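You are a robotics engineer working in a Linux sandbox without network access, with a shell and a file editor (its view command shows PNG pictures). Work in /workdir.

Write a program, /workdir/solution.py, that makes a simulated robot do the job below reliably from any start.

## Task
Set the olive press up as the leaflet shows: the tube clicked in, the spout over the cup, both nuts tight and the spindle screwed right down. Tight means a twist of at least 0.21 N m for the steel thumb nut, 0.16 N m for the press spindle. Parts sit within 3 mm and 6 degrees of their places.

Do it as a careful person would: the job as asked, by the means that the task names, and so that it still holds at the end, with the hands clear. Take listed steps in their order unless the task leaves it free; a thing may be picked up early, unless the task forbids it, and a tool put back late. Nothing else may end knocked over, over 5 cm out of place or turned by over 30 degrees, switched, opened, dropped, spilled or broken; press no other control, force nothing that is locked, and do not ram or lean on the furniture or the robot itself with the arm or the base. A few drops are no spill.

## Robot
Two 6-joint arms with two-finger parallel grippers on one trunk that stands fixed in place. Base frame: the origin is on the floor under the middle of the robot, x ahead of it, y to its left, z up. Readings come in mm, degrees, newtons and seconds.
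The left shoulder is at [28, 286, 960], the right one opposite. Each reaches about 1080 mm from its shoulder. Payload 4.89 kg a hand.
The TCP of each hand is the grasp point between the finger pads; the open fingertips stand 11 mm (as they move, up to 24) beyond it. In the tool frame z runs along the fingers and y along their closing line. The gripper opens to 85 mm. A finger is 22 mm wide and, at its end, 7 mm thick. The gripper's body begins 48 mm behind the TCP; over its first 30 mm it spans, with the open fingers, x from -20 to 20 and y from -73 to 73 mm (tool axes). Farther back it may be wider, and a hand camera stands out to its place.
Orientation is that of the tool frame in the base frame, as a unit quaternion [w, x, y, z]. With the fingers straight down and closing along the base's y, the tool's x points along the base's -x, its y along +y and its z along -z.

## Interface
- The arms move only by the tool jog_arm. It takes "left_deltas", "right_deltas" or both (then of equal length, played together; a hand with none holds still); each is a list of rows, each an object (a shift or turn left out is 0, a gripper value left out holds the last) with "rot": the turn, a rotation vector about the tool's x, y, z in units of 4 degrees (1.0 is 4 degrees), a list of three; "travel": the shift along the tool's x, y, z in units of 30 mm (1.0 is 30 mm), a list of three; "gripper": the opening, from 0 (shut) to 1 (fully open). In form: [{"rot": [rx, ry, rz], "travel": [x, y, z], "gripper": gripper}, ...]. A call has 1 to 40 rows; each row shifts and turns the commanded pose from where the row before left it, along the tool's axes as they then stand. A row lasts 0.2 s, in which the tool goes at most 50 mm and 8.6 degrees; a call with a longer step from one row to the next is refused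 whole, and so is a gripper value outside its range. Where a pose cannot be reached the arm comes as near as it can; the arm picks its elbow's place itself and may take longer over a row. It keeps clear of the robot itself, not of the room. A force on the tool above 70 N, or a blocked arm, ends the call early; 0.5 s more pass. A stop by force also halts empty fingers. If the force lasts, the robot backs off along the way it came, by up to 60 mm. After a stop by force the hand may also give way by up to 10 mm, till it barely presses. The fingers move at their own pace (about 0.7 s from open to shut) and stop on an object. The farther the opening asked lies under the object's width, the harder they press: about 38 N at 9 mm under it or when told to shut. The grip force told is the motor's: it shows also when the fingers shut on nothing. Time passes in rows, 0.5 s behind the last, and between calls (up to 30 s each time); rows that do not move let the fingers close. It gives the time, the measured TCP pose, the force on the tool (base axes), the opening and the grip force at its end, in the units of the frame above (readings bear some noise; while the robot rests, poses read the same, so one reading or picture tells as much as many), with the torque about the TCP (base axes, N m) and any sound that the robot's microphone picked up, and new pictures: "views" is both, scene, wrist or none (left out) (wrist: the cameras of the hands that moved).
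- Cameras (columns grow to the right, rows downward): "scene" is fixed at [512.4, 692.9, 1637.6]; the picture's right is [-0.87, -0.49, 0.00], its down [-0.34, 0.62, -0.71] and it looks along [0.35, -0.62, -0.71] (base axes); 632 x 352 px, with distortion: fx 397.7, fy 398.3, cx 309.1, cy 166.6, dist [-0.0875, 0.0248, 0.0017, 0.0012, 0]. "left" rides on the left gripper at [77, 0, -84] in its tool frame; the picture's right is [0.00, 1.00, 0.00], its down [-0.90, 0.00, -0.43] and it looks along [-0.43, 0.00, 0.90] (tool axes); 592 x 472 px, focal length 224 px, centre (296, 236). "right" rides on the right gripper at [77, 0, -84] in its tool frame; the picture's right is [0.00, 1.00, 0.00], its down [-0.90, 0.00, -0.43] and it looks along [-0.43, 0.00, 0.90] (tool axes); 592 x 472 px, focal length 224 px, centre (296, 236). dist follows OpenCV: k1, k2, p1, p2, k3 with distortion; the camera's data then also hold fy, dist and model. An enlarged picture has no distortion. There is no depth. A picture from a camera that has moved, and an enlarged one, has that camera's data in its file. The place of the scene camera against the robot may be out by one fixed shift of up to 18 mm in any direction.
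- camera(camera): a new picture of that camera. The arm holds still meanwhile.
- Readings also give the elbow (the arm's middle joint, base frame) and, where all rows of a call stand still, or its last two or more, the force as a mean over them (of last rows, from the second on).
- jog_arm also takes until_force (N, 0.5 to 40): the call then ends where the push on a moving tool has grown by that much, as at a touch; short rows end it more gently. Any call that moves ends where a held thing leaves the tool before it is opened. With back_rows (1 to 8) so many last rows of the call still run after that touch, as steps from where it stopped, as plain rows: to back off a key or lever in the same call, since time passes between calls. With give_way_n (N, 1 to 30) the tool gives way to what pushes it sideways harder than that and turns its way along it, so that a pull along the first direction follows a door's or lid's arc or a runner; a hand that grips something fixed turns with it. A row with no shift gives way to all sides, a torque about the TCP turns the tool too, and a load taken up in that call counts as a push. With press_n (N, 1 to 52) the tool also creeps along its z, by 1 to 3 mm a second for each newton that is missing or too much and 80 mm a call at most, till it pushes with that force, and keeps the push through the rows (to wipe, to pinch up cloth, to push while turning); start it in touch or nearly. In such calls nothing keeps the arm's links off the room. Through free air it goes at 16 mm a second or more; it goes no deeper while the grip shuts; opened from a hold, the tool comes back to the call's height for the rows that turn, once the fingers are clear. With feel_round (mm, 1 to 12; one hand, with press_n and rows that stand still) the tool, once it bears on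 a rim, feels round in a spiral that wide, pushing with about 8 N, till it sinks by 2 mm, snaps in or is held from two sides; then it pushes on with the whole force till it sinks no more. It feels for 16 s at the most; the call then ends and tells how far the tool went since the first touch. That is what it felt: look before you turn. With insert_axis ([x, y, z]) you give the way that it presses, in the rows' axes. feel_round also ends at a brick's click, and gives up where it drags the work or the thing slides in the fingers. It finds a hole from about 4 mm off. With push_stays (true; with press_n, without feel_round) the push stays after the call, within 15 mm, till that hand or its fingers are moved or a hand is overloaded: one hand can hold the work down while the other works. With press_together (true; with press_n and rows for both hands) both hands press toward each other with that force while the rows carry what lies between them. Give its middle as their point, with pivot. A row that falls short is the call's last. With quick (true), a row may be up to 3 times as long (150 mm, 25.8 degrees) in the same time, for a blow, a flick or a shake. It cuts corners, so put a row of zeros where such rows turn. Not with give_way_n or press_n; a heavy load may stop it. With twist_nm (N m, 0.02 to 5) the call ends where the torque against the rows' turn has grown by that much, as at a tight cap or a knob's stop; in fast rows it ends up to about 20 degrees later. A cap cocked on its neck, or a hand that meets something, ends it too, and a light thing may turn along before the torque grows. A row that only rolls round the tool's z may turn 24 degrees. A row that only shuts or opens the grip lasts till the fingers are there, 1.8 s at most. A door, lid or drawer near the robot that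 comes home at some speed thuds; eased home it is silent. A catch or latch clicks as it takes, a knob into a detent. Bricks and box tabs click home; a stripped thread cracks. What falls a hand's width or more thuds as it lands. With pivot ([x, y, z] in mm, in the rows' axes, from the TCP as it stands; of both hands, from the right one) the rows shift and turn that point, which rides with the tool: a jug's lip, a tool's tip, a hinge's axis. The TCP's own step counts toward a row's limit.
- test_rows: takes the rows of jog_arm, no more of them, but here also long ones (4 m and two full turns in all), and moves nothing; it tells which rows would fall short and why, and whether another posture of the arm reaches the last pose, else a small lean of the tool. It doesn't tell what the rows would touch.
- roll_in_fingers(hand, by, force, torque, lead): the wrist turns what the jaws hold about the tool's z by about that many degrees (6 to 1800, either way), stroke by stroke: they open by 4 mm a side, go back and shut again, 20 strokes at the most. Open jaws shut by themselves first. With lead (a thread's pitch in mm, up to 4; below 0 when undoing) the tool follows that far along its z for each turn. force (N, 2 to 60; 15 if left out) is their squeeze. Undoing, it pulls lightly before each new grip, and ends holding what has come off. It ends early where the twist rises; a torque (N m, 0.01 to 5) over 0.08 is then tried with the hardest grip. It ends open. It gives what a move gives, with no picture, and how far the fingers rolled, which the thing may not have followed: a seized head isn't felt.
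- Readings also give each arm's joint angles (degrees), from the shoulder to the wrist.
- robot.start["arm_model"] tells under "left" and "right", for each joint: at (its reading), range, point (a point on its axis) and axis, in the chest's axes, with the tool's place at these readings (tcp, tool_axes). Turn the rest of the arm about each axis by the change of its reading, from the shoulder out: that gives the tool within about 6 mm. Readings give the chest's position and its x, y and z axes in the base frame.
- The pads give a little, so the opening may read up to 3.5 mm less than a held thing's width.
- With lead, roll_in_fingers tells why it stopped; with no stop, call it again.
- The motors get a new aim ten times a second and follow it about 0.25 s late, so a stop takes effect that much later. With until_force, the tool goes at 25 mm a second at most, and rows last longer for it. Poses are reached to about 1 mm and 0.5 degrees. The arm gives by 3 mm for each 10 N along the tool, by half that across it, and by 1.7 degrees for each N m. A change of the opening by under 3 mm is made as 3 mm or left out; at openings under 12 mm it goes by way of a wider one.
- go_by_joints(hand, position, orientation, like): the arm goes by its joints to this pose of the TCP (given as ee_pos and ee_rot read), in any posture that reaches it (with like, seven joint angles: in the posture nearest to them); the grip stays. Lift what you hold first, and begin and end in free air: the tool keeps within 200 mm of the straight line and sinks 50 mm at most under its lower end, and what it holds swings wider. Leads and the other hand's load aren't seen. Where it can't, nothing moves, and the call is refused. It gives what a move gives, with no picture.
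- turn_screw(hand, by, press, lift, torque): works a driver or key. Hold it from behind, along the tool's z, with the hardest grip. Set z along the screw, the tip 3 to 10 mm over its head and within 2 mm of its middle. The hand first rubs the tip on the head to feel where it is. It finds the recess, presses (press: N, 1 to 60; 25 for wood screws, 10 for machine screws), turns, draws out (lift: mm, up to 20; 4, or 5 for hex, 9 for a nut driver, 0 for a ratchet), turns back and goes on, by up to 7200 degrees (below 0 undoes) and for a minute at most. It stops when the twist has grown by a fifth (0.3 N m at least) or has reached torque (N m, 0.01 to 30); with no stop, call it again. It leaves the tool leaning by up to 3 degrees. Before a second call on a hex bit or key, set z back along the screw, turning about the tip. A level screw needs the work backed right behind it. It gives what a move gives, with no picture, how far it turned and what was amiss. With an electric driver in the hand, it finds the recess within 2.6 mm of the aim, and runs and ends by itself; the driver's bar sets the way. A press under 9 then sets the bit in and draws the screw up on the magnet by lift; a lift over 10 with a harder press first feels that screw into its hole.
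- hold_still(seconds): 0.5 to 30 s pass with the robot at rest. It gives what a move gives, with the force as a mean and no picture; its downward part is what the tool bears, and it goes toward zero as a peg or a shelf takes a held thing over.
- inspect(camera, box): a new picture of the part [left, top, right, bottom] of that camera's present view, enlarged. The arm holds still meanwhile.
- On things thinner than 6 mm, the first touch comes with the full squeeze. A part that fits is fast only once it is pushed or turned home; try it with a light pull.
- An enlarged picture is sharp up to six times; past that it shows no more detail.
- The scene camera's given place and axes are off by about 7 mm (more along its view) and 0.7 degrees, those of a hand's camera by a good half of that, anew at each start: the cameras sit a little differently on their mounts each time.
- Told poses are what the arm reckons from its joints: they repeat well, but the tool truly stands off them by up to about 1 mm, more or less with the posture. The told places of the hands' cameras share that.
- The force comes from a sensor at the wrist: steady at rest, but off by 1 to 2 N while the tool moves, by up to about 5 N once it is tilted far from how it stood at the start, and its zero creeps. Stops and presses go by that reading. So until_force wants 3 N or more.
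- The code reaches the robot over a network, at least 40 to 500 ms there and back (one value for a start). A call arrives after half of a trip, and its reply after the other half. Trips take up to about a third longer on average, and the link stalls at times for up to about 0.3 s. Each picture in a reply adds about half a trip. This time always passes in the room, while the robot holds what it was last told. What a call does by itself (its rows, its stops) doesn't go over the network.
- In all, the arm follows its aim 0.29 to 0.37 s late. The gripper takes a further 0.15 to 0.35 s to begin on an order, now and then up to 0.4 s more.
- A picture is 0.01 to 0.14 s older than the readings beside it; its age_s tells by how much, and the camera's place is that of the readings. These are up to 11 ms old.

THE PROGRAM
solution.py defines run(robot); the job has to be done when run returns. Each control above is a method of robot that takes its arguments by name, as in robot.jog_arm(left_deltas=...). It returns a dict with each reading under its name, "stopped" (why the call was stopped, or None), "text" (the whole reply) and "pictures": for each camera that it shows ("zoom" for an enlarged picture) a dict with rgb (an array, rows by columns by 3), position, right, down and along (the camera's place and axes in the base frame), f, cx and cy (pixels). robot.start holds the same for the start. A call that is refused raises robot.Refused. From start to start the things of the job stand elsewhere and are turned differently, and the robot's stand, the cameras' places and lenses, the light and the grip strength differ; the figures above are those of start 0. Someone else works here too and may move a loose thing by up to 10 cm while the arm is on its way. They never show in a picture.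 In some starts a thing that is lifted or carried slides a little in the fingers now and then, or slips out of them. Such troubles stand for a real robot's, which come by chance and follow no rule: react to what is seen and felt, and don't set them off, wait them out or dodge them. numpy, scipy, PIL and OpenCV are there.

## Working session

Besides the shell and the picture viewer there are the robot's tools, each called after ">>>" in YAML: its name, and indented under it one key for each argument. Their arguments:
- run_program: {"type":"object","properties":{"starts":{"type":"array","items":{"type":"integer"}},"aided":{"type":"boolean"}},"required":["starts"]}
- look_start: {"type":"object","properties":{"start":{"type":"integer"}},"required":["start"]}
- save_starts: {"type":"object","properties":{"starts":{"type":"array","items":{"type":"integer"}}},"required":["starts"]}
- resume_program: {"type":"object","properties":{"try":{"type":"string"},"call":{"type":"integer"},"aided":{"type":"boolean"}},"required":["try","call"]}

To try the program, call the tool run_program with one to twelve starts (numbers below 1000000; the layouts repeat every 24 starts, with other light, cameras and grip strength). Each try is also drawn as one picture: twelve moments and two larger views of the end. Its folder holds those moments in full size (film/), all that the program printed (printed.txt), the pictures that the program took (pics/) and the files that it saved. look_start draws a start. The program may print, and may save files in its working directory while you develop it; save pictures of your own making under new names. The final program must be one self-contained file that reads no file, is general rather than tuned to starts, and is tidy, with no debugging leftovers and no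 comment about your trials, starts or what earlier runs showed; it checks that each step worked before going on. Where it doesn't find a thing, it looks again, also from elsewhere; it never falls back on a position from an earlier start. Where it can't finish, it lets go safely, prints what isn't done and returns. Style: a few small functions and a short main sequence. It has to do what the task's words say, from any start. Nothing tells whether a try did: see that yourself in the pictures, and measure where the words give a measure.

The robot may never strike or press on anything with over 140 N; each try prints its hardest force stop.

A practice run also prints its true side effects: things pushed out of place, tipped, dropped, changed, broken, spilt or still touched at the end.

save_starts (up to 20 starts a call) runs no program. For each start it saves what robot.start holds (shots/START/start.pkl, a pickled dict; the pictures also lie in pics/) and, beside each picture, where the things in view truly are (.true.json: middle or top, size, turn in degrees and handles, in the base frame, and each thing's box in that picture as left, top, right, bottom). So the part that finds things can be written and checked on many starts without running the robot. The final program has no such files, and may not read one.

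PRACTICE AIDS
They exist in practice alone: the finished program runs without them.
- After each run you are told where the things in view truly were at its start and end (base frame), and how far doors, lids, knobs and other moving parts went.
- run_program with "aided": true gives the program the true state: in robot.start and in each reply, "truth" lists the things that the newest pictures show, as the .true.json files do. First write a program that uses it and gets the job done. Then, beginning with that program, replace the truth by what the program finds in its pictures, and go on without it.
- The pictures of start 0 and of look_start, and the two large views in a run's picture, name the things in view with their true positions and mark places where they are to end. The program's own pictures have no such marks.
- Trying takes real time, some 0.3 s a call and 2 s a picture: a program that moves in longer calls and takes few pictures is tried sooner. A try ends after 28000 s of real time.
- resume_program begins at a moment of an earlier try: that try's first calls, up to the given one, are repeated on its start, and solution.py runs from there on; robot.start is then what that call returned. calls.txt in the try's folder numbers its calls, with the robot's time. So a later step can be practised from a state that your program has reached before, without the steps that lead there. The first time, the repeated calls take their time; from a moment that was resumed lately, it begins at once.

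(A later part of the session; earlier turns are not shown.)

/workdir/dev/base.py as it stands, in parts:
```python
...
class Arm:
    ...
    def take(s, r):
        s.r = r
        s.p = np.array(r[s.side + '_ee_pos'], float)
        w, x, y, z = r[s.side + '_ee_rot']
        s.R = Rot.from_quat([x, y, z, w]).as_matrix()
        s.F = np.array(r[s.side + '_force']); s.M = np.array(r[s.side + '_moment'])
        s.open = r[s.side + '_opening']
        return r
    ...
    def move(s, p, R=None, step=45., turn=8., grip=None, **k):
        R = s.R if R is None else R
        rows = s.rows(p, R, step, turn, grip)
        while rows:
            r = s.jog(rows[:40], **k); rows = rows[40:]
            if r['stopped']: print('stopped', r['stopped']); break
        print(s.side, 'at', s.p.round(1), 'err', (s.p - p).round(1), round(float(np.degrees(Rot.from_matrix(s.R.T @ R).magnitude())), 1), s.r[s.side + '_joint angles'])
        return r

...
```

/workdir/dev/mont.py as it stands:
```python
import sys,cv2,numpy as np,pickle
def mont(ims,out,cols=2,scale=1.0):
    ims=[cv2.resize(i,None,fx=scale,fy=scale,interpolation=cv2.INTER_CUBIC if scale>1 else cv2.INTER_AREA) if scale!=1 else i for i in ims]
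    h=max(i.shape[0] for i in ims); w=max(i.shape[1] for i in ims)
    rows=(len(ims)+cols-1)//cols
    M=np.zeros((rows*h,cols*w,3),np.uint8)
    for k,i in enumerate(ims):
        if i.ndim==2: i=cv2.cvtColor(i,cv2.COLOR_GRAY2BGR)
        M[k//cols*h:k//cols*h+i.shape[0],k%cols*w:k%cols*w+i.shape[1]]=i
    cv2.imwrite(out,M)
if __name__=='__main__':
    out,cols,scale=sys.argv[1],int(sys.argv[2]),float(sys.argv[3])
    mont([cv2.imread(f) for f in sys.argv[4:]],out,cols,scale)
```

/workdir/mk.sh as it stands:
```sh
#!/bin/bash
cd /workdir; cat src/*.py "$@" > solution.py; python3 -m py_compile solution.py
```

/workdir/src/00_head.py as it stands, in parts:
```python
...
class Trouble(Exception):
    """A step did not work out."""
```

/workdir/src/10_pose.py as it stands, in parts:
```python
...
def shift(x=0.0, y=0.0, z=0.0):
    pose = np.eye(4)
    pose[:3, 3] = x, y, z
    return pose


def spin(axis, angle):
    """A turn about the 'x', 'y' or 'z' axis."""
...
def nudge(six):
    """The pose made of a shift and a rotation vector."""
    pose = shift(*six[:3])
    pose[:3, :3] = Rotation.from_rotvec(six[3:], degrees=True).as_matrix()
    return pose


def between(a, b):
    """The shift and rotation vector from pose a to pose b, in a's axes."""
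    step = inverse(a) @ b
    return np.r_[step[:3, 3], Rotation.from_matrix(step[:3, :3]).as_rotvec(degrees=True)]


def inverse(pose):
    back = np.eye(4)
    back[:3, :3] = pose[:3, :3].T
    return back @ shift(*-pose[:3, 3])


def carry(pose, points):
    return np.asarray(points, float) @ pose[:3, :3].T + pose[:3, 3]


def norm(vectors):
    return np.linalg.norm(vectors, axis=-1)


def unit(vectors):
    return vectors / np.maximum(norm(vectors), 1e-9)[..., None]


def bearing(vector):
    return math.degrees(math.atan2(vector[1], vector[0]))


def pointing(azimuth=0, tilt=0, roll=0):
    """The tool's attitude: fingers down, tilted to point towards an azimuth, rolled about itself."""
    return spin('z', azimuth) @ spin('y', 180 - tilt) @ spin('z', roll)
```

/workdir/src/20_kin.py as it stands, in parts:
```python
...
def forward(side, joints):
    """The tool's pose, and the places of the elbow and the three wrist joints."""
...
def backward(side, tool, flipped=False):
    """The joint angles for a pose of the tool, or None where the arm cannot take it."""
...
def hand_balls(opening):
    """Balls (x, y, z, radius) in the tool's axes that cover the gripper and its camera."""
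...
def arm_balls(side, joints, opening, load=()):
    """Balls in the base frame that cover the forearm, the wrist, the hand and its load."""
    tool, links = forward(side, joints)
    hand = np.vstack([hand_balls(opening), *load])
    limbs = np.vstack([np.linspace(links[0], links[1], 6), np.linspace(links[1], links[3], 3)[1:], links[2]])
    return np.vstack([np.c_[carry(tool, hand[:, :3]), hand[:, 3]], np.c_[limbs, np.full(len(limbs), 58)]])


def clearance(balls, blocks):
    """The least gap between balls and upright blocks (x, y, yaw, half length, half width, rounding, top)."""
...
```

```bash
cd /workdir
cat > src/30_pic.py <<'E'
# ---------------------------------------------------------------- pictures

class Picture:
    """A picture with its camera, and the balls that may hide things in it."""

    def __init__(self, shot, correction, hiders):
        self.rgb = shot['rgb'].astype(np.float32)
        self.told = np.eye(4)
        self.told[:3] = np.column_stack([shot[key] for key in ('right', 'down', 'along', 'position')])
        self.camera = self.told @ correction
        self.f, self.centre = shot['f'], np.array([shot['cx'], shot['cy']]) - 0.5
        self.hiders = hiders

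    def project(self, points):
        local = carry(inverse(self.camera), points)
        return self.centre + self.f * local[..., :2] / np.maximum(local[..., 2:], 1)

    def pixel_size(self, points):
        return carry(inverse(self.camera), points)[..., 2] / self.f

    def sample(self, pixels, image=None):
        x, y = np.moveaxis(pixels.astype(np.float32), -1, 0)
        return cv2.remap(self.rgb if image is None else image, x, y, cv2.INTER_LINEAR, borderMode=cv2.BORDER_REPLICATE)

    def shows(self, points):
        """Which of the points lie in the picture and are not hidden."""
        pixels = self.project(points)
        seen = np.all((pixels > 3) & (pixels < np.array(self.rgb.shape[1::-1]) - 4), axis=-1)
        rays = points - self.camera[:3, 3]
        lengths = norm(rays)
        for ball in self.hiders:
            offset = ball[:3] - self.camera[:3, 3]
            along = np.clip(rays @ offset / lengths, 0, lengths)
            seen &= offset @ offset - along * (2 * (rays @ offset) / lengths - along) > ball[3] ** 2
        return seen


E
cat > src/40_arm.py <<'E'
# ---------------------------------------------------------------- moving an arm

ROW_TRAVEL, ROW_TURN = 30.0, 4.0                # the units of a row
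REST = np.array([-12.0, -8, 98, 100, 90, 0])
FLIP_POSTURES = {False: np.array([-11.0, -11, 130, 179, 81, -5]), True: np.array([-10.0, 3, 91, -26, -81, -5])}


class Arm:
    """One arm with its gripper and camera; blocks maps names to the things that it must not hit."""

    def __init__(self, robot, side, blocks):
        self.robot, self.side, self.blocks = robot, side, blocks
        self.other, self.load, self.correction = None, [], np.eye(4)
        self.read(robot.start)
        self.aim = self.pose
        self.full_view = Picture(robot.start['pictures'][side], self.correction, [])
        self.mount = inverse(self.pose) @ self.full_view.told

    def read(self, reply):
        value = lambda name: np.array(reply[f'{self.side}_{name}'], float)
        self.pose = shift(*value('ee_pos'))
        self.pose[:3, :3] = Rotation.from_quat(np.roll(value('ee_rot'), -1)).as_matrix()
        self.joints = np.delete(value('joint angles'), 2)
        self.force, self.moment, self.opening = value('force'), value('moment'), float(value('opening'))
        self.reply = reply

    def balls(self, joints=None):
        return arm_balls(self.side, self.joints if joints is None else joints, self.opening, self.load)

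    def rows(self, poses, step, turn):
        """Rows that lead the commanded pose through the poses."""
        rows = []
        for goal in poses:
            whole = between(self.aim, goal)
            count = max(1, math.ceil(max(norm(whole[:3]) / step, norm(whole[3:]) / turn)))
            stations = [self.aim @ nudge(whole * i / count) for i in range(count + 1)]
            for six in map(between, stations, stations[1:]):
                rows.append({'travel': list(six[:3] / ROW_TRAVEL), 'rot': list(six[3:] / ROW_TURN)})
            self.aim = goal
        return rows

    def jog(self, rows, **options):
        """Plays rows; returns why they were stopped, or None."""
        for first in range(0, len(rows), 40):
            self.read(self.robot.jog_arm(**{self.side + '_deltas': rows[first:first + 40]}, **options))
            if self.reply['stopped'] or 'press_n' in options:
                self.aim = self.pose
            if self.reply['stopped']:
                break
        return self.reply['stopped']

    def follow(self, *poses, step=30, turn=7, **options):
        return self.jog(self.rows(poses, step, turn), **options)

    def move(self, *poses, step=30):
        stopped = self.follow(*poses, step=step)
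        if stopped or norm(between(self.pose, poses[-1])[:3]) > 15:
            self.aim = self.pose
            raise Trouble(f'the {self.side} arm did not get through ({stopped})')

    def settle(self, goal, within=0.45):
        """Moves to a pose and takes up what the arm's dead band leaves."""
        self.move(goal)
        for _ in range(4):
            miss = between(self.pose, goal)
            if norm(miss[:3]) < within and norm(miss[3:]) < within:
                break
            self.aim = self.aim @ nudge(-0.7 * miss)
            self.move(shift(z=2.5) @ goal, shift(z=2.5) @ goal, goal, goal)

    def grip(self, opening):
        self.jog([{'gripper': float(np.clip(opening / 85, 0, 1))}])

    def feel(self):
        """The force on the tool at rest."""
        self.jog([{}] * 3)
        return self.force

    def route(self, goal):
        """Joint angles along a free way to the goal, raised at its ends as far as needed."""
        blocks, other = sum(self.blocks.values(), []), self.other.balls()

        def gap(joints):
            balls = self.balls(joints)
            apart = norm(balls[:, None, :3] - other[:, :3]) - balls[:, 3:] - other[:, 3]
            return min(clearance(balls, blocks), apart.min())

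        margin = min(20, gap(self.joints) - 2, gap(goal) - 2)
        up = np.array([0, -1, 0, -1, 0, 0])
        for first, last in sorted(itertools.product((0, 7, 15, 25, 40), repeat=2), key=sum):
            corners = [self.joints, self.joints + first * up, goal + last * up, goal]
            way = [joints for a, b in zip(corners, corners[1:]) for joints in self.leg(a, b)]
            if all(gap(joints) > margin for joints in way):
                return way
        raise Trouble(f'no free way for the {self.side} arm')

    def leg(self, start, end):
        """Joint angles from start to end, at most a row apart."""
        poses = [forward(self.side, joints)[0] for joints in np.linspace(start, end, 9)]
        steps = np.array(list(map(between, poses, poses[1:])))
        count = 8 * max(norm(steps[:, :3]).max() / 38, norm(steps[:, 3:]).max() / 7.5)
        return np.linspace(start, end, math.ceil(count) + 1)[1:]

    def travel(self, goal):
        """Goes to these joint angles through free air, turning the wrist over if need be."""
        flipped = bool(goal[4] < 0)
        if flipped != (self.joints[4] < 0):
            self.travel(FLIP_POSTURES[not flipped])
            pose = forward(self.side, FLIP_POSTURES[flipped])[0]
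            self.read(self.robot.go_by_joints(
                hand=self.side, position=list(pose[:3, 3]), like=list(np.insert(FLIP_POSTURES[flipped], 2, 0)),
                orientation=list(np.roll(Rotation.from_matrix(pose[:3, :3]).as_quat(), 1))))
        if norm(between(self.aim, self.pose)[:3]) > 1.2 or norm(between(self.aim, self.pose)[3:]) > 0.7:
            self.aim = self.pose
        way = [forward(self.side, joints)[0] for joints in self.route(goal)]
        if way:
            self.move(*way, step=45)

    def go(self, pose, flipped=False):
        goal = backward(self.side, pose, flipped)
        if goal is None:
            raise Trouble(f'out of reach of the {self.side} arm')
        self.travel(goal)

    def room(self, pose, flipped=False, opening=85, load=(), ignore=()):
        """The gap that the arm keeps to all things at a pose; minus infinity if it is out of reach."""
        joints = backward(self.side, pose, flipped)
        if joints is None:
            return -math.inf
        blocks = [block for name, group in self.blocks.items() if name not in ignore for block in group]
        return clearance(arm_balls(self.side, joints, opening, load), blocks)

    def viewpoint(self, target, distance, attitude):
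        """The tool's pose from which its camera sees a target clear of the fingers."""
        sight = self.mount[:3, 3] + distance * unit(np.array([-0.17, 0, 1]))
        return shift(*target) @ attitude @ shift(*-sight)

    def snap(self, target, radius):
        """An enlarged picture of the ball about a target."""
        view = self.full_view
        view.camera = self.pose @ self.mount @ self.correction
        corners = view.project(target + radius * np.vstack([np.eye(3), -np.eye(3)]) @ view.camera[:3, :3].T)
        size = np.array(view.rgb.shape[1::-1])
        low = np.clip(corners[[0, 1, 3, 4]].min(axis=0), 0, size - 30)
        high = np.clip(corners[[0, 1, 3, 4]].max(axis=0), low + 30, size)
        reply = self.robot.inspect(camera=self.side, box=[int(v) for v in (*low, *high)])
        self.read(reply)
        own = hand_balls(self.opening)[:-5]
        hiders = np.vstack([np.c_[carry(self.pose, own[:, :3]), own[:, 3]], self.other.balls()])
        return Picture(reply['pictures']['zoom'], self.correction, hiders)


E
cat > dev/t2.py <<'E'
import pickle
def run(robot):
    blocks = {'table': [(950, 0, 0, 400, 900, 0, 740)], 'leaflet': [(1250, 0, 0, 140, 450, 0, 1010)], 'all': [(870, 0, 0, 30, 260, 0, 945), (850, 0, 0, 220, 650, 0, 870)]}
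    L, R = Arm(robot, 'left', blocks), Arm(robot, 'right', blocks); L.other, R.other = R, L
    out = {}
    R.travel(REST)
    for A, s in ((L, -1), (R, 1)):
        A.go(A.viewpoint([830, -s * 330, 740], 520, pointing(0, 18)))
        out[A.side + '_over'] = (vars(A.snap(np.array([830, -s * 330, 740]), 330)), A.reply.get('truth'))
        c = np.array([830, -50, 800.])
        for i, (az, tilt, roll) in enumerate([(20, 25, 0), (20, 30, 85), (20, 30, -85), (20, 50, 0), (50, 30, 0), (10, 35, 140)]):
            T = A.viewpoint(c, 370, pointing(s * az, tilt, s * roll))
            print(A.side, i, round(A.room(T)), end='; ')
            if A.room(T) < 10: continue
            A.go(T)
            out[A.side + str(i)] = vars(A.snap(c, 175))
        A.travel(REST)
    pickle.dump(out, open('cal.pkl', 'wb'))
E
./mk.sh dev/t2.py
```

```text
(no output)
```

>>> run_program:
  starts: [0,21,18]
  aided: true

```text
start 0: the program crashed; ended at 4 s after 3 calls; force stops 0; side effects: none; picture: runs/009_start0/film.png
truly, at the start (base frame, mm): blue tasting cup middle [898.0, 396.0, 763.0], turned -112.0 degrees; spouted oil pan middle [830.0, 234.0, 752.0], turned -97.0 degrees; woven press mat middle [927.0, -250.0, 806.0], turned -16.0 degrees; woven press mat middle [913.0, -300.0, 806.0], turned -16.0 degrees; steel press disc middle [871.0, -450.0, 806.0], turned -16.0 degrees; woven press mat middle [899.0, -350.0, 806.0], turned -16.0 degrees; woven press mat middle [885.0, -400.0, 806.0], turned -16.0 degrees; wooden pressure block middle [708.0, -277.0, 758.0], turned -121.0 degrees; red cross beam middle [1030.0, 297.0, 752.0], turned 66.0 degrees; centre tube middle [692.0, 248.0, 751.0], turned 73.0 degrees; steel thumb nut middle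 [656.0, -437.0, 748.0], turned -103.0 degrees; steel thumb nut middle [723.0, -400.0, 748.0], turned -131.0 degrees; press spindle middle [727.0, -472.0, 781.0], turned -97.0 degrees
truly, at the end (base frame, mm): blue tasting cup middle [898.0, 396.0, 763.0], turned -112.0 degrees; spouted oil pan middle [830.0, 234.0, 752.0], turned -97.0 degrees; woven press mat middle [927.0, -250.0, 806.0], turned -16.0 degrees; woven press mat middle [913.0, -300.0, 806.0], turned -16.0 degrees; steel press disc middle [871.0, -450.0, 806.0], turned -16.0 degrees; woven press mat middle [899.0, -350.0, 806.0], turned -16.0 degrees; woven press mat middle [885.0, -400.0, 806.0], turned -16.0 degrees; wooden pressure block middle [708.0, -277.0, 758.0], turned -121.0 degrees; red cross beam middle [1030.0, 297.0, 752.0], turned 66.0 degrees; centre tube middle [692.0, 248.0, 751.0], turned 73.0 degrees; steel thumb nut middle [656.0, -437.0, 748.0], turned -103.0 degrees; steel thumb nut middle [723.0, -400.0, 748.0], turned -131.0 degrees; press spindle middle [727.0, -472.0, 781.0], turned -97.0 degrees
Traceback (most recent call last):
  File "solution.py", line 350, in run
    out[A.side + '_over'] = (vars(A.snap(np.array([830, -s * 330, 740]), 330)), A.reply.get('truth'))
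                                  ~~~~~~^^^^^^^^^^^^^^^^^^^^^^^^^^^^^^^^^^^^^
  File "solution.py", line 336, in snap
    self.read(reply)
    ~~~~~~~~~^^^^^^^
  File "solution.py", line 210, in read
    self.pose = shift(*value('ee_pos'))
                       ~~~~~^^^^^^^^^^
  File "solution.py", line 209, in <lambda>
    value = lambda name: np.array(reply[f'{self.side}_{name}'], float)
                                  ~~~~~^^^^^^^^^^^^^^^^^^^^^^^
KeyError: 'left_ee_pos'

start 21: the program crashed; ended at 4 s after 3 calls; force stops 0; side effects: none; picture: runs/009_start21/film.png
truly, at the start (base frame, mm): blue tasting cup middle [790.0, 379.0, 763.0], turned -77.0 degrees; spouted oil pan middle [736.0, 183.0, 752.0], turned -94.0 degrees; woven press mat middle [919.0, -254.0, 806.0], turned 15.0 degrees; woven press mat middle [933.0, -304.0, 806.0], turned 15.0 degrees; steel press disc middle [974.0, -454.0, 806.0], turned 15.0 degrees; woven press mat middle [946.0, -354.0, 806.0], turned 15.0 degrees; woven press mat middle [960.0, -404.0, 806.0], turned 15.0 degrees; wooden pressure block middle [738.0, -308.0, 758.0], turned -163.0 degrees; red cross beam middle [900.0, 244.0, 752.0], turned -84.0 degrees; centre tube middle [687.0, 370.0, 751.0], turned 42.0 degrees; steel thumb nut middle [650.0, -502.0, 748.0], turned -7.0 degrees; steel thumb nut middle [829.0, -418.0, 748.0], turned 79.0 degrees; press spindle middle [729.0, -586.0, 757.0], turned 102.0 degrees
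truly, at the end (base frame, mm): blue tasting cup middle [790.0, 379.0, 763.0], turned -77.0 degrees; spouted oil pan middle [736.0, 183.0, 752.0], turned -94.0 degrees; woven press mat middle [919.0, -254.0, 806.0], turned 15.0 degrees; woven press mat middle [933.0, -304.0, 806.0], turned 15.0 degrees; steel press disc middle [974.0, -454.0, 806.0], turned 15.0 degrees; woven press mat middle [946.0, -354.0, 806.0], turned 15.0 degrees; woven press mat middle [960.0, -404.0, 806.0], turned 15.0 degrees; wooden pressure block middle [738.0, -308.0, 758.0], turned -163.0 degrees; red cross beam middle [900.0, 244.0, 752.0], turned -84.0 degrees; centre tube middle [687.0, 370.0, 751.0], turned 42.0 degrees; steel thumb nut middle [650.0, -502.0, 748.0], turned -7.0 degrees; steel thumb nut middle [829.0, -418.0, 748.0], turned 79.0 degrees; press spindle middle [729.0, -586.0, 757.0], turned 102.0 degrees
Traceback (most recent call last):
  File "solution.py", line 350, in run
    out[A.side + '_over'] = (vars(A.snap(np.array([830, -s * 330, 740]), 330)), A.reply.get('truth'))
                                  ~~~~~~^^^^^^^^^^^^^^^^^^^^^^^^^^^^^^^^^^^^^
  File "solution.py", line 336, in snap
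    self.read(reply)
    ~~~~~~~~~^^^^^^^
  File "solution.py", line 210, in read
    self.pose = shift(*value('ee_pos'))
                       ~~~~~^^^^^^^^^^
  File "solution.py", line 209, in <lambda>
    value = lambda name: np.array(reply[f'{self.side}_{name}'], float)
                                  ~~~~~^^^^^^^^^^^^^^^^^^^^^^^
KeyError: 'left_ee_pos'

start 18: the program crashed; ended at 4 s after 3 calls; force stops 0; side effects: none; picture: runs/009_start18/film.png
truly, at the start (base frame, mm): blue tasting cup middle [833.0, 521.0, 763.0], turned 146.0 degrees; spouted oil pan middle [716.0, 224.0, 752.0], turned -83.0 degrees; woven press mat middle [965.0, -215.0, 806.0], turned -10.0 degrees; woven press mat middle [955.0, -266.0, 806.0], turned -10.0 degrees; steel press disc middle [927.0, -419.0, 806.0], turned -10.0 degrees; woven press mat middle [946.0, -317.0, 806.0], turned -10.0 degrees; woven press mat middle [936.0, -368.0, 806.0], turned -10.0 degrees; wooden pressure block middle [691.0, -255.0, 758.0], turned 92.0 degrees; red cross beam middle [946.0, 282.0, 752.0], turned 108.0 degrees; centre tube middle [704.0, 408.0, 751.0], turned -32.0 degrees; steel thumb nut middle [706.0, -407.0, 748.0], turned -41.0 degrees; steel thumb nut middle [816.0, -222.0, 748.0], turned -106.0 degrees; press spindle middle [784.0, -443.0, 757.0], turned 65.0 degrees
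truly, at the end (base frame, mm): blue tasting cup middle [833.0, 521.0, 763.0], turned 146.0 degrees; spouted oil pan middle [716.0, 224.0, 752.0], turned -83.0 degrees; woven press mat middle [965.0, -215.0, 806.0], turned -10.0 degrees; woven press mat middle [955.0, -266.0, 806.0], turned -10.0 degrees; steel press disc middle [927.0, -419.0, 806.0], turned -10.0 degrees; woven press mat middle [946.0, -317.0, 806.0], turned -10.0 degrees; woven press mat middle [936.0, -368.0, 806.0], turned -10.0 degrees; wooden pressure block middle [691.0, -255.0, 758.0], turned 92.0 degrees; red cross beam middle [946.0, 282.0, 752.0], turned 108.0 degrees; centre tube middle [704.0, 408.0, 751.0], turned -32.0 degrees; steel thumb nut middle [706.0, -407.0, 748.0], turned -41.0 degrees; steel thumb nut middle [816.0, -222.0, 748.0], turned -106.0 degrees; press spindle middle [784.0, -443.0, 757.0], turned 65.0 degrees
Traceback (most recent call last):
  File "solution.py", line 350, in run
    out[A.side + '_over'] = (vars(A.snap(np.array([830, -s * 330, 740]), 330)), A.reply.get('truth'))
                                  ~~~~~~^^^^^^^^^^^^^^^^^^^^^^^^^^^^^^^^^^^^^
  File "solution.py", line 336, in snap
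    self.read(reply)
    ~~~~~~~~~^^^^^^^
  File "solution.py", line 210, in read
    self.pose = shift(*value('ee_pos'))
                       ~~~~~^^^^^^^^^^
  File "solution.py", line 209, in <lambda>
    value = lambda name: np.array(reply[f'{self.side}_{name}'], float)
                                  ~~~~~^^^^^^^^^^^^^^^^^^^^^^^
KeyError: 'left_ee_pos'
```

```bash
cd /workdir; python3 - <<'E'
s=open('src/40_arm.py').read()
s=s.replace("""        self.read(reply)
        own =""","""        own =""")
open('src/40_arm.py','w').write(s)
E
sed -i "s/A.reply.get('truth')/None/" dev/t2.py
cat > dev/mock.py <<'E'
"""kinematic mock: python3 dev/mock.py START"""
import sys,pickle,runpy,os,numpy as np
from scipy.spatial.transform import Rotation as Rot
S=runpy.run_path('/workdir/solution.py')
class Mock:
    class Refused(Exception): pass
    def __init__(s,n):
        s.start=pickle.load(open(f'/workdir/shots/{n}/start.pkl','rb')); s.T={}; s.q={}; s.g={}; s.t=0; s.calls=0; s.pics=0
        for h in('left','right'):
            s.q[h]=np.delete(s.start[h+'_joint angles'],2); s.T[h]=S['forward'](h,s.q[h])[0]; s.g[h]=85.
    def reply(s):
        r=dict(stopped=None,text='',clock=s.t); s.calls+=1
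        for h in s.T:
            r.update({h+'_ee_pos':s.T[h][:3,3],h+'_ee_rot':np.roll(Rot.from_matrix(s.T[h][:3,:3]).as_quat(),1),h+'_joint angles':np.insert(s.q[h],2,0),h+'_force':[0,0,0],h+'_moment':[0,0,0],h+'_opening':s.g[h],h+'_grasp_force':0})
        return r
    def jog_arm(s,left_deltas=None,right_deltas=None,**k):
        for h,rows in(('left',left_deltas),('right',right_deltas)):
            for r in rows or []:
                t=np.array(r.get('travel',[0,0,0]))*30; w=np.array(r.get('rot',[0,0,0]))*4
                m=3 if k.get('quick') else 1
                assert np.linalg.norm(t)<=50*m and np.linalg.norm(w)<=8.6*m and len(rows)<=40,(t,w)
                s.T[h]=s.T[h]@S['nudge'](np.r_[t,w]); s.t+=.2
                q=S['backward'](h,s.T[h],s.q[h][4]<0)
                if q is None: print('mock: unreachable',h,s.T[h][:3,3].round(),s.q[h].round())
                else: s.q[h]=q
                if 'gripper' in r: s.g[h]=85*r['gripper']
        s.t+=.7
        return s.reply()
    def go_by_joints(s,hand,position,orientation,like):
        s.q[hand]=np.delete(like,2); s.T[hand]=S['forward'](hand,s.q[hand])[0]; return s.reply()
    def hold_still(s,seconds): return s.reply()
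    def inspect(s,camera,box):
        assert 0<=box[0]<box[2]<=592 and 0<=box[1]<box[3]<=472,box
        s.pics+=1
        return dict(pictures=dict(zoom=s.start['pictures'][camera]))
if __name__=='__main__':
    os.makedirs('/tmp/mock',exist_ok=True); os.chdir('/tmp/mock')
    m=Mock(int(sys.argv[1])); S['run'](m); print('mock time',round(m.t),'calls',m.calls,'pics',m.pics)
E
./mk.sh dev/t2.py; time python3 dev/mock.py 0; python3 dev/mock.py 19
```

```text
left 0 136; left 1 140; left 2 141; left 3 108; left 4 108; left 5 123; right 0 136; right 1 140; right 2 140; right 3 108; right 4 108; right 5 123; mock time 92 calls 21 pics 14
left 0 136; left 1 140; left 2 140; left 3 108; left 4 108; left 5 123; right 0 136; right 1 140; right 2 140; right 3 108; right 4 108; right 5 123; mock time 94 calls 21 pics 14
real	0m0.590s
user	0m0.681s
sys	0m0.110s
```

>>> run_program:
  starts: [0,21,18]
  aided: true

```text
start 0: the program ran to its end; ended at 96 s after 35 calls; force stops 0; side effects: none; picture: runs/010_start0/film.png
truly, at the start (base frame, mm): blue tasting cup middle [898.0, 396.0, 763.0], turned -112.0 degrees; spouted oil pan middle [830.0, 234.0, 752.0], turned -97.0 degrees; woven press mat middle [927.0, -250.0, 806.0], turned -16.0 degrees; woven press mat middle [913.0, -300.0, 806.0], turned -16.0 degrees; steel press disc middle [871.0, -450.0, 806.0], turned -16.0 degrees; woven press mat middle [899.0, -350.0, 806.0], turned -16.0 degrees; woven press mat middle [885.0, -400.0, 806.0], turned -16.0 degrees; wooden pressure block middle [708.0, -277.0, 758.0], turned -121.0 degrees; red cross beam middle [1030.0, 297.0, 752.0], turned 66.0 degrees; centre tube middle [692.0, 248.0, 751.0], turned 73.0 degrees; steel thumb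 nut middle [656.0, -437.0, 748.0], turned -103.0 degrees; steel thumb nut middle [723.0, -400.0, 748.0], turned -131.0 degrees; press spindle middle [727.0, -472.0, 781.0], turned -97.0 degrees
truly, at the end (base frame, mm): blue tasting cup middle [898.0, 396.0, 763.0], turned -112.0 degrees; spouted oil pan middle [830.0, 234.0, 752.0], turned -97.0 degrees; woven press mat middle [927.0, -250.0, 806.0], turned -16.0 degrees; woven press mat middle [913.0, -300.0, 806.0], turned -16.0 degrees; steel press disc middle [871.0, -450.0, 806.0], turned -16.0 degrees; woven press mat middle [899.0, -350.0, 806.0], turned -16.0 degrees; woven press mat middle [885.0, -400.0, 806.0], turned -16.0 degrees; wooden pressure block middle [708.0, -277.0, 758.0], turned -121.0 degrees; red cross beam middle [1030.0, 297.0, 752.0], turned 66.0 degrees; centre tube middle [692.0, 248.0, 751.0], turned 73.0 degrees; steel thumb nut middle [656.0, -437.0, 748.0], turned -103.0 degrees; steel thumb nut middle [723.0, -400.0, 748.0], turned -131.0 degrees; press spindle middle [727.0, -472.0, 781.0], turned -97.0 degrees; spindle block middle [727.0, -472.0, 755.0], turned -97.0 degrees
left 0 136; left 1 140; left 2 141; left 3 108; left 4 108; left 5 123; right 0 136; right 1 140; right 2 140; right 3 108; right 4 108; right 5 123;

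start 21: the program ran to its end; ended at 103 s after 35 calls; force stops 0; side effects: none; picture: runs/010_start21/film.png
truly, at the start (base frame, mm): blue tasting cup middle [790.0, 379.0, 763.0], turned -77.0 degrees; spouted oil pan middle [736.0, 183.0, 752.0], turned -94.0 degrees; woven press mat middle [919.0, -254.0, 806.0], turned 15.0 degrees; woven press mat middle [933.0, -304.0, 806.0], turned 15.0 degrees; steel press disc middle [974.0, -454.0, 806.0], turned 15.0 degrees; woven press mat middle [946.0, -354.0, 806.0], turned 15.0 degrees; woven press mat middle [960.0, -404.0, 806.0], turned 15.0 degrees; wooden pressure block middle [738.0, -308.0, 758.0], turned -163.0 degrees; red cross beam middle [900.0, 244.0, 752.0], turned -84.0 degrees; centre tube middle [687.0, 370.0, 751.0], turned 42.0 degrees; steel thumb nut middle [650.0, -502.0, 748.0], turned -7.0 degrees; steel thumb nut middle [829.0, -418.0, 748.0], turned 79.0 degrees; press spindle middle [729.0, -586.0, 757.0], turned 102.0 degrees
truly, at the end (base frame, mm): blue tasting cup middle [790.0, 379.0, 763.0], turned -77.0 degrees; spouted oil pan middle [736.0, 183.0, 752.0], turned -94.0 degrees; woven press mat middle [919.0, -254.0, 806.0], turned 15.0 degrees; woven press mat middle [933.0, -304.0, 806.0], turned 15.0 degrees; steel press disc middle [974.0, -454.0, 806.0], turned 15.0 degrees; woven press mat middle [946.0, -354.0, 806.0], turned 15.0 degrees; woven press mat middle [960.0, -404.0, 806.0], turned 15.0 degrees; wooden pressure block middle [738.0, -308.0, 758.0], turned -163.0 degrees; red cross beam middle [900.0, 244.0, 752.0], turned -84.0 degrees; centre tube middle [687.0, 370.0, 751.0], turned 42.0 degrees; steel thumb nut middle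 [650.0, -502.0, 748.0], turned -7.0 degrees; steel thumb nut middle [829.0, -418.0, 748.0], turned 79.0 degrees; press spindle middle [729.0, -586.0, 757.0], turned 102.0 degrees
left 0 136; left 1 140; left 2 140; left 3 108; left 4 108; left 5 123; right 0 136; right 1 141; right 2 140; right 3 108; right 4 108; right 5 124;

start 18: the program ran to its end; ended at 97 s after 35 calls; force stops 0; side effects: none; picture: runs/010_start18/film.png
truly, at the start (base frame, mm): blue tasting cup middle [833.0, 521.0, 763.0], turned 146.0 degrees; spouted oil pan middle [716.0, 224.0, 752.0], turned -83.0 degrees; woven press mat middle [965.0, -215.0, 806.0], turned -10.0 degrees; woven press mat middle [955.0, -266.0, 806.0], turned -10.0 degrees; steel press disc middle [927.0, -419.0, 806.0], turned -10.0 degrees; woven press mat middle [946.0, -317.0, 806.0], turned -10.0 degrees; woven press mat middle [936.0, -368.0, 806.0], turned -10.0 degrees; wooden pressure block middle [691.0, -255.0, 758.0], turned 92.0 degrees; red cross beam middle [946.0, 282.0, 752.0], turned 108.0 degrees; centre tube middle [704.0, 408.0, 751.0], turned -32.0 degrees; steel thumb nut middle [706.0, -407.0, 748.0], turned -41.0 degrees; steel thumb nut middle [816.0, -222.0, 748.0], turned -106.0 degrees; press spindle middle [784.0, -443.0, 757.0], turned 65.0 degrees
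truly, at the end (base frame, mm): blue tasting cup middle [833.0, 521.0, 763.0], turned 146.0 degrees; spouted oil pan middle [716.0, 224.0, 752.0], turned -83.0 degrees; woven press mat middle [965.0, -215.0, 806.0], turned -10.0 degrees; woven press mat middle [955.0, -266.0, 806.0], turned -10.0 degrees; steel press disc middle [927.0, -419.0, 806.0], turned -10.0 degrees; woven press mat middle [946.0, -317.0, 806.0], turned -10.0 degrees; woven press mat middle [936.0, -368.0, 806.0], turned -10.0 degrees; wooden pressure block middle [691.0, -255.0, 758.0], turned 92.0 degrees; red cross beam middle [946.0, 282.0, 752.0], turned 108.0 degrees; centre tube middle [704.0, 408.0, 751.0], turned -32.0 degrees; steel thumb nut middle [706.0, -407.0, 748.0], turned -41.0 degrees; steel thumb nut middle [816.0, -222.0, 748.0], turned -106.0 degrees; press spindle middle [784.0, -443.0, 757.0], turned 65.0 degrees
left 0 136; left 1 140; left 2 140; left 3 108; left 4 108; left 5 123; right 0 136; right 1 140; right 2 141; right 3 108; right 4 107; right 5 123;
```

```bash
cd /workdir; python3 - <<'E'
import pickle,sys,glob,numpy as np
sys.path.insert(0,'dev')
from mont import *
d=pickle.load(open(sorted(glob.glob('runs/*_start21/cal.pkl'))[-1],'rb'))
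ims=[(v[0] if isinstance(v,tuple) else v)['rgb'][...,::-1].astype(np.uint8) for k,v in d.items() if k in('left_over','right_over','left0','left1','left3','left5','right0','right2','right4')]
mont(ims,'pics/a.png',3,0.9)
E
```

```text
(no output)
```

View /workdir/pics/a.png

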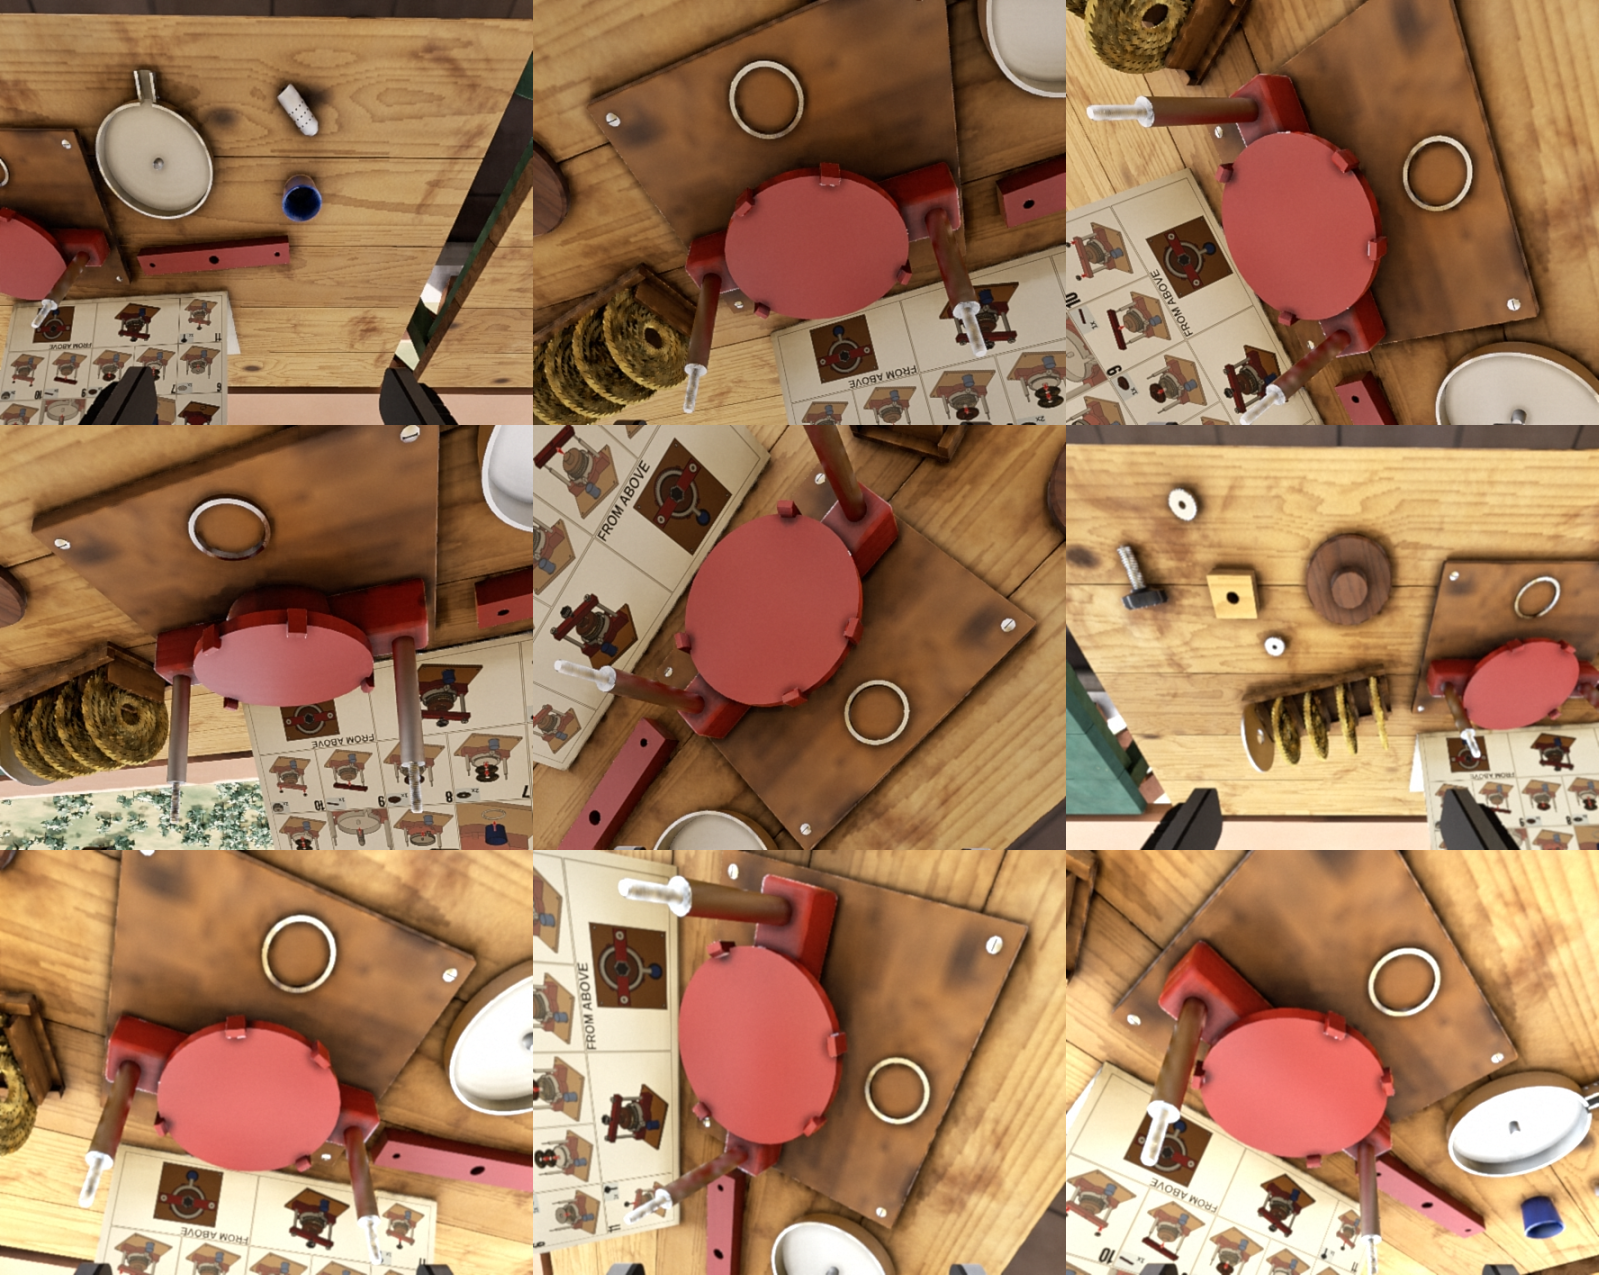

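```bash
cd /workdir; cat > src/32_fit.py <<'E'
# ---------------------------------------------------------------- fitting outlines to pictures
# An outline is an array of rows (point, tangent, tint). The tint is how the colour on the left of
# the edge differs from that on its right, as the camera sees it; with ANY, every contrast counts.

ANY, LIGHT, DARK = (0, 0, 0), (0.3, 0.5, 0.8), (-0.58, -0.58, -0.58)
RED, BLUE, STEEL = (0.6, -0.8, 0), (-0.8, -0.4, 0.4), (-0.3, 0.1, 0.95)


def circle(radius, z, tint=ANY, x=0, y=0, count=48):
    angles = np.arange(count) * 2 * np.pi / count
    c, s, zero = np.cos(angles), np.sin(angles), np.zeros(count)
    return np.c_[x + radius * c, y + radius * s, zero + z, -s, c, zero, np.tile(tint, (count, 1))]


def segment(start, end, tint=ANY, count=12):
    points = np.linspace(start, end, 2 * count + 1)[1::2]
    return np.c_[points, np.tile([*unit(np.subtract(end, start)), *tint], (count, 1))]


def flanks(eye, radius, low, high, tint=ANY, count=12):
    """The two lines at which an upright cylinder's side turns out of sight."""
    spread = math.degrees(math.acos(min(1, radius / norm(eye[:2]))))
    right, left = (radius * spin('z', bearing(eye) + angle)[:2, 0] for angle in (spread, -spread))
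    return np.vstack([segment((*right, low), (*right, high), tint, count), segment((*left, high), (*left, low), tint, count)])


def facing(ring, eye, sign=1):
    """The part of a circle about the z axis that is on the eye's side (or, with -1, away from it)."""
    return ring[sign * np.sum(ring[:, :2] * (eye[:2] - ring[:, :2]), axis=1) > 0]


def find_edges(picture, outline, pose, reach):
    """For each point of an outline in view: the point, the edge found near it, its normal and its contrast."""
    edges = outline(carry(inverse(pose), picture.camera[:3, 3]))
    edges = edges[picture.shows(carry(pose, edges[:, :3]))]
    if not len(edges):
        return np.empty((0, 3)), np.empty((0, 2)), np.empty((0, 2)), np.empty(0)
    points = carry(pose, edges[:, :3])
    pixels, size = picture.project(points), picture.pixel_size(points)
    along = unit(picture.project(carry(pose, edges[:, :3] + 0.1 * edges[:, 3:6])) - pixels)
    inward = along[:, ::-1] * (1, -1)
    width = np.maximum(reach / size, 1.5)[:, None]
    offsets = np.arange(-math.ceil(1.5 * width.max()) - 3, math.ceil(1.5 * width.max()) + 3.1, 0.5)
    lines = pixels[:, None] + offsets[:, None] * inward[:, None]
    colours = sum(picture.sample(lines + step * along[:, None]) for step in (-1.5, 0, 1.5)) / 3
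    slope = gaussian_filter1d(colours, 2, axis=1, order=1) / np.sqrt(colours.mean(axis=(1, 2), keepdims=True) + 20)
    tints = edges[:, None, 6:]
    response = np.where(norm(tints) > 0, np.maximum(np.sum(slope * tints, axis=2), 0), 0.7 * norm(slope))
    peaks = (response >= np.roll(response, 1, axis=1)) & (response > np.roll(response, -1, axis=1))
    scores = (response * peaks * np.exp(-(offsets / width) ** 2))[:, 1:-1]
    best, row = scores.argmax(axis=1) + 1, np.arange(len(edges))
    before, top, after = (response[row, best + i] for i in (-1, 0, 1))
    found = offsets[best] + 0.25 * (after - before) / np.maximum(2 * top - before - after, 1e-6)
    return edges[:, :3], pixels + found[:, None] * inward, inward * size[:, None], top * (scores.max(axis=1) > 0)


def fit(outline, pictures, place, stiffness, reaches):
    """Finds the parameters for which an outline, at place(parameters, picture), lies on the pictures' edges.

    Each parameter is drawn towards zero with its stiffness. Also gives the share of points that match.
    """
    def misses(parameters):
        return np.concatenate([
            np.sum((picture.project(carry(place(parameters, picture), points)) - found) * normals, axis=1)
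            for picture, (points, found, normals, _) in zip(pictures, matches)])

    def cost(parameters):
        miss = misses(parameters)
        return np.r_[weights * miss / (1 + (3 * miss / reach) ** 2) ** 0.45, stiffness * parameters]

    parameters, stiffness = np.zeros(len(stiffness)), np.array(stiffness)
    for reach in reaches:
        matches = [find_edges(picture, outline, place(parameters, picture), reach) for picture in pictures]
        contrast = np.concatenate([match[3] for match in matches])
        if len(contrast) < 12:
            return parameters, 0.0
        weights = np.minimum(contrast / 0.3, 1)
        parameters = least_squares(cost, parameters, max_nfev=15).x
    tolerance = np.maximum(0.6, np.concatenate([norm(match[2]) for match in matches]))
    return parameters, float(np.mean((abs(misses(parameters)) < tolerance) & (contrast > 0.08)))


E
cat > dev/lib.py <<'E'
import glob,pickle,sys,json
sys.path.insert(0,'/workdir/dev')
from mont import mont
exec(''.join(open(f).read() for f in sorted(glob.glob('/workdir/src/*.py'))))
np.set_printoptions(suppress=True,precision=2,linewidth=170)
def P(d):
    p=Picture.__new__(Picture); p.__dict__.update(d); p.rgb=p.rgb.astype(np.float32); return p
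def draw(pic,outline,pose,scale=1,im=None,col=(0,255,0),crop=False):
    if im is None: im=cv2.resize(pic.rgb[...,::-1].astype(np.uint8),None,fx=scale,fy=scale,interpolation=cv2.INTER_CUBIC)
    e=outline(carry(inverse(pose),pic.camera[:3,3])); X=carry(pose,e[:,:3]); s=pic.shows(X)
    U=(pic.project(X)+0.5)*scale-0.5
    for u,k in zip(U,s):
        cv2.circle(im,tuple(int(round(a*8)) for a in np.clip(u,-999,9999)),8,col if k else (255,0,255),-1,cv2.LINE_AA,3)
    if crop:
        a=np.maximum(U.min(0)-crop,0).astype(int); b=(U.max(0)+crop).astype(int); im=im[a[1]:b[1],a[0]:b[0]]
    return im
E
cat > dev/c1.py <<'E'
exec(open('/workdir/dev/lib.py').read())
names='plat_r plat_z ring_x ring_z ring_ri ring_ro scr_x scr_y scr_z scr_r scr_xb post_y sh_z sh_r'.split()
D0=np.array([79,811,-120,756,23.5,27,-150,115,753,5,70,106,905,9.])
def model(D):
    a=dict(zip(names,D))
    return np.vstack([circle(a['plat_r'],a['plat_z'],ANY,count=72),circle(a['ring_ro'],a['ring_z'],LIGHT,x=a['ring_x']),circle(a['ring_ri'],a['ring_z'],DARK,x=a['ring_x'])]
      +[circle(a['scr_r'],a['scr_z'],LIGHT,x=x,y=s*a['scr_y'],count=16) for x in (a['scr_x'],) for s in(1,-1)]
      +[circle(a['sh_r'],a['sh_z'],LIGHT,y=s*a['post_y'],count=16) for s in(1,-1)])
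d=pickle.load(open('runs/010_start0/cal.pkl','rb'))
ims=[]
for k in('left0','left4','right0','right1'):
    p=P(d[k]); ims.append(draw(p,lambda e:model(D0),shift(870,-50,0),1.3))
mont(ims,'pics/a.png',2)
E
python3 dev/c1.py
```

```text
(no output)
```

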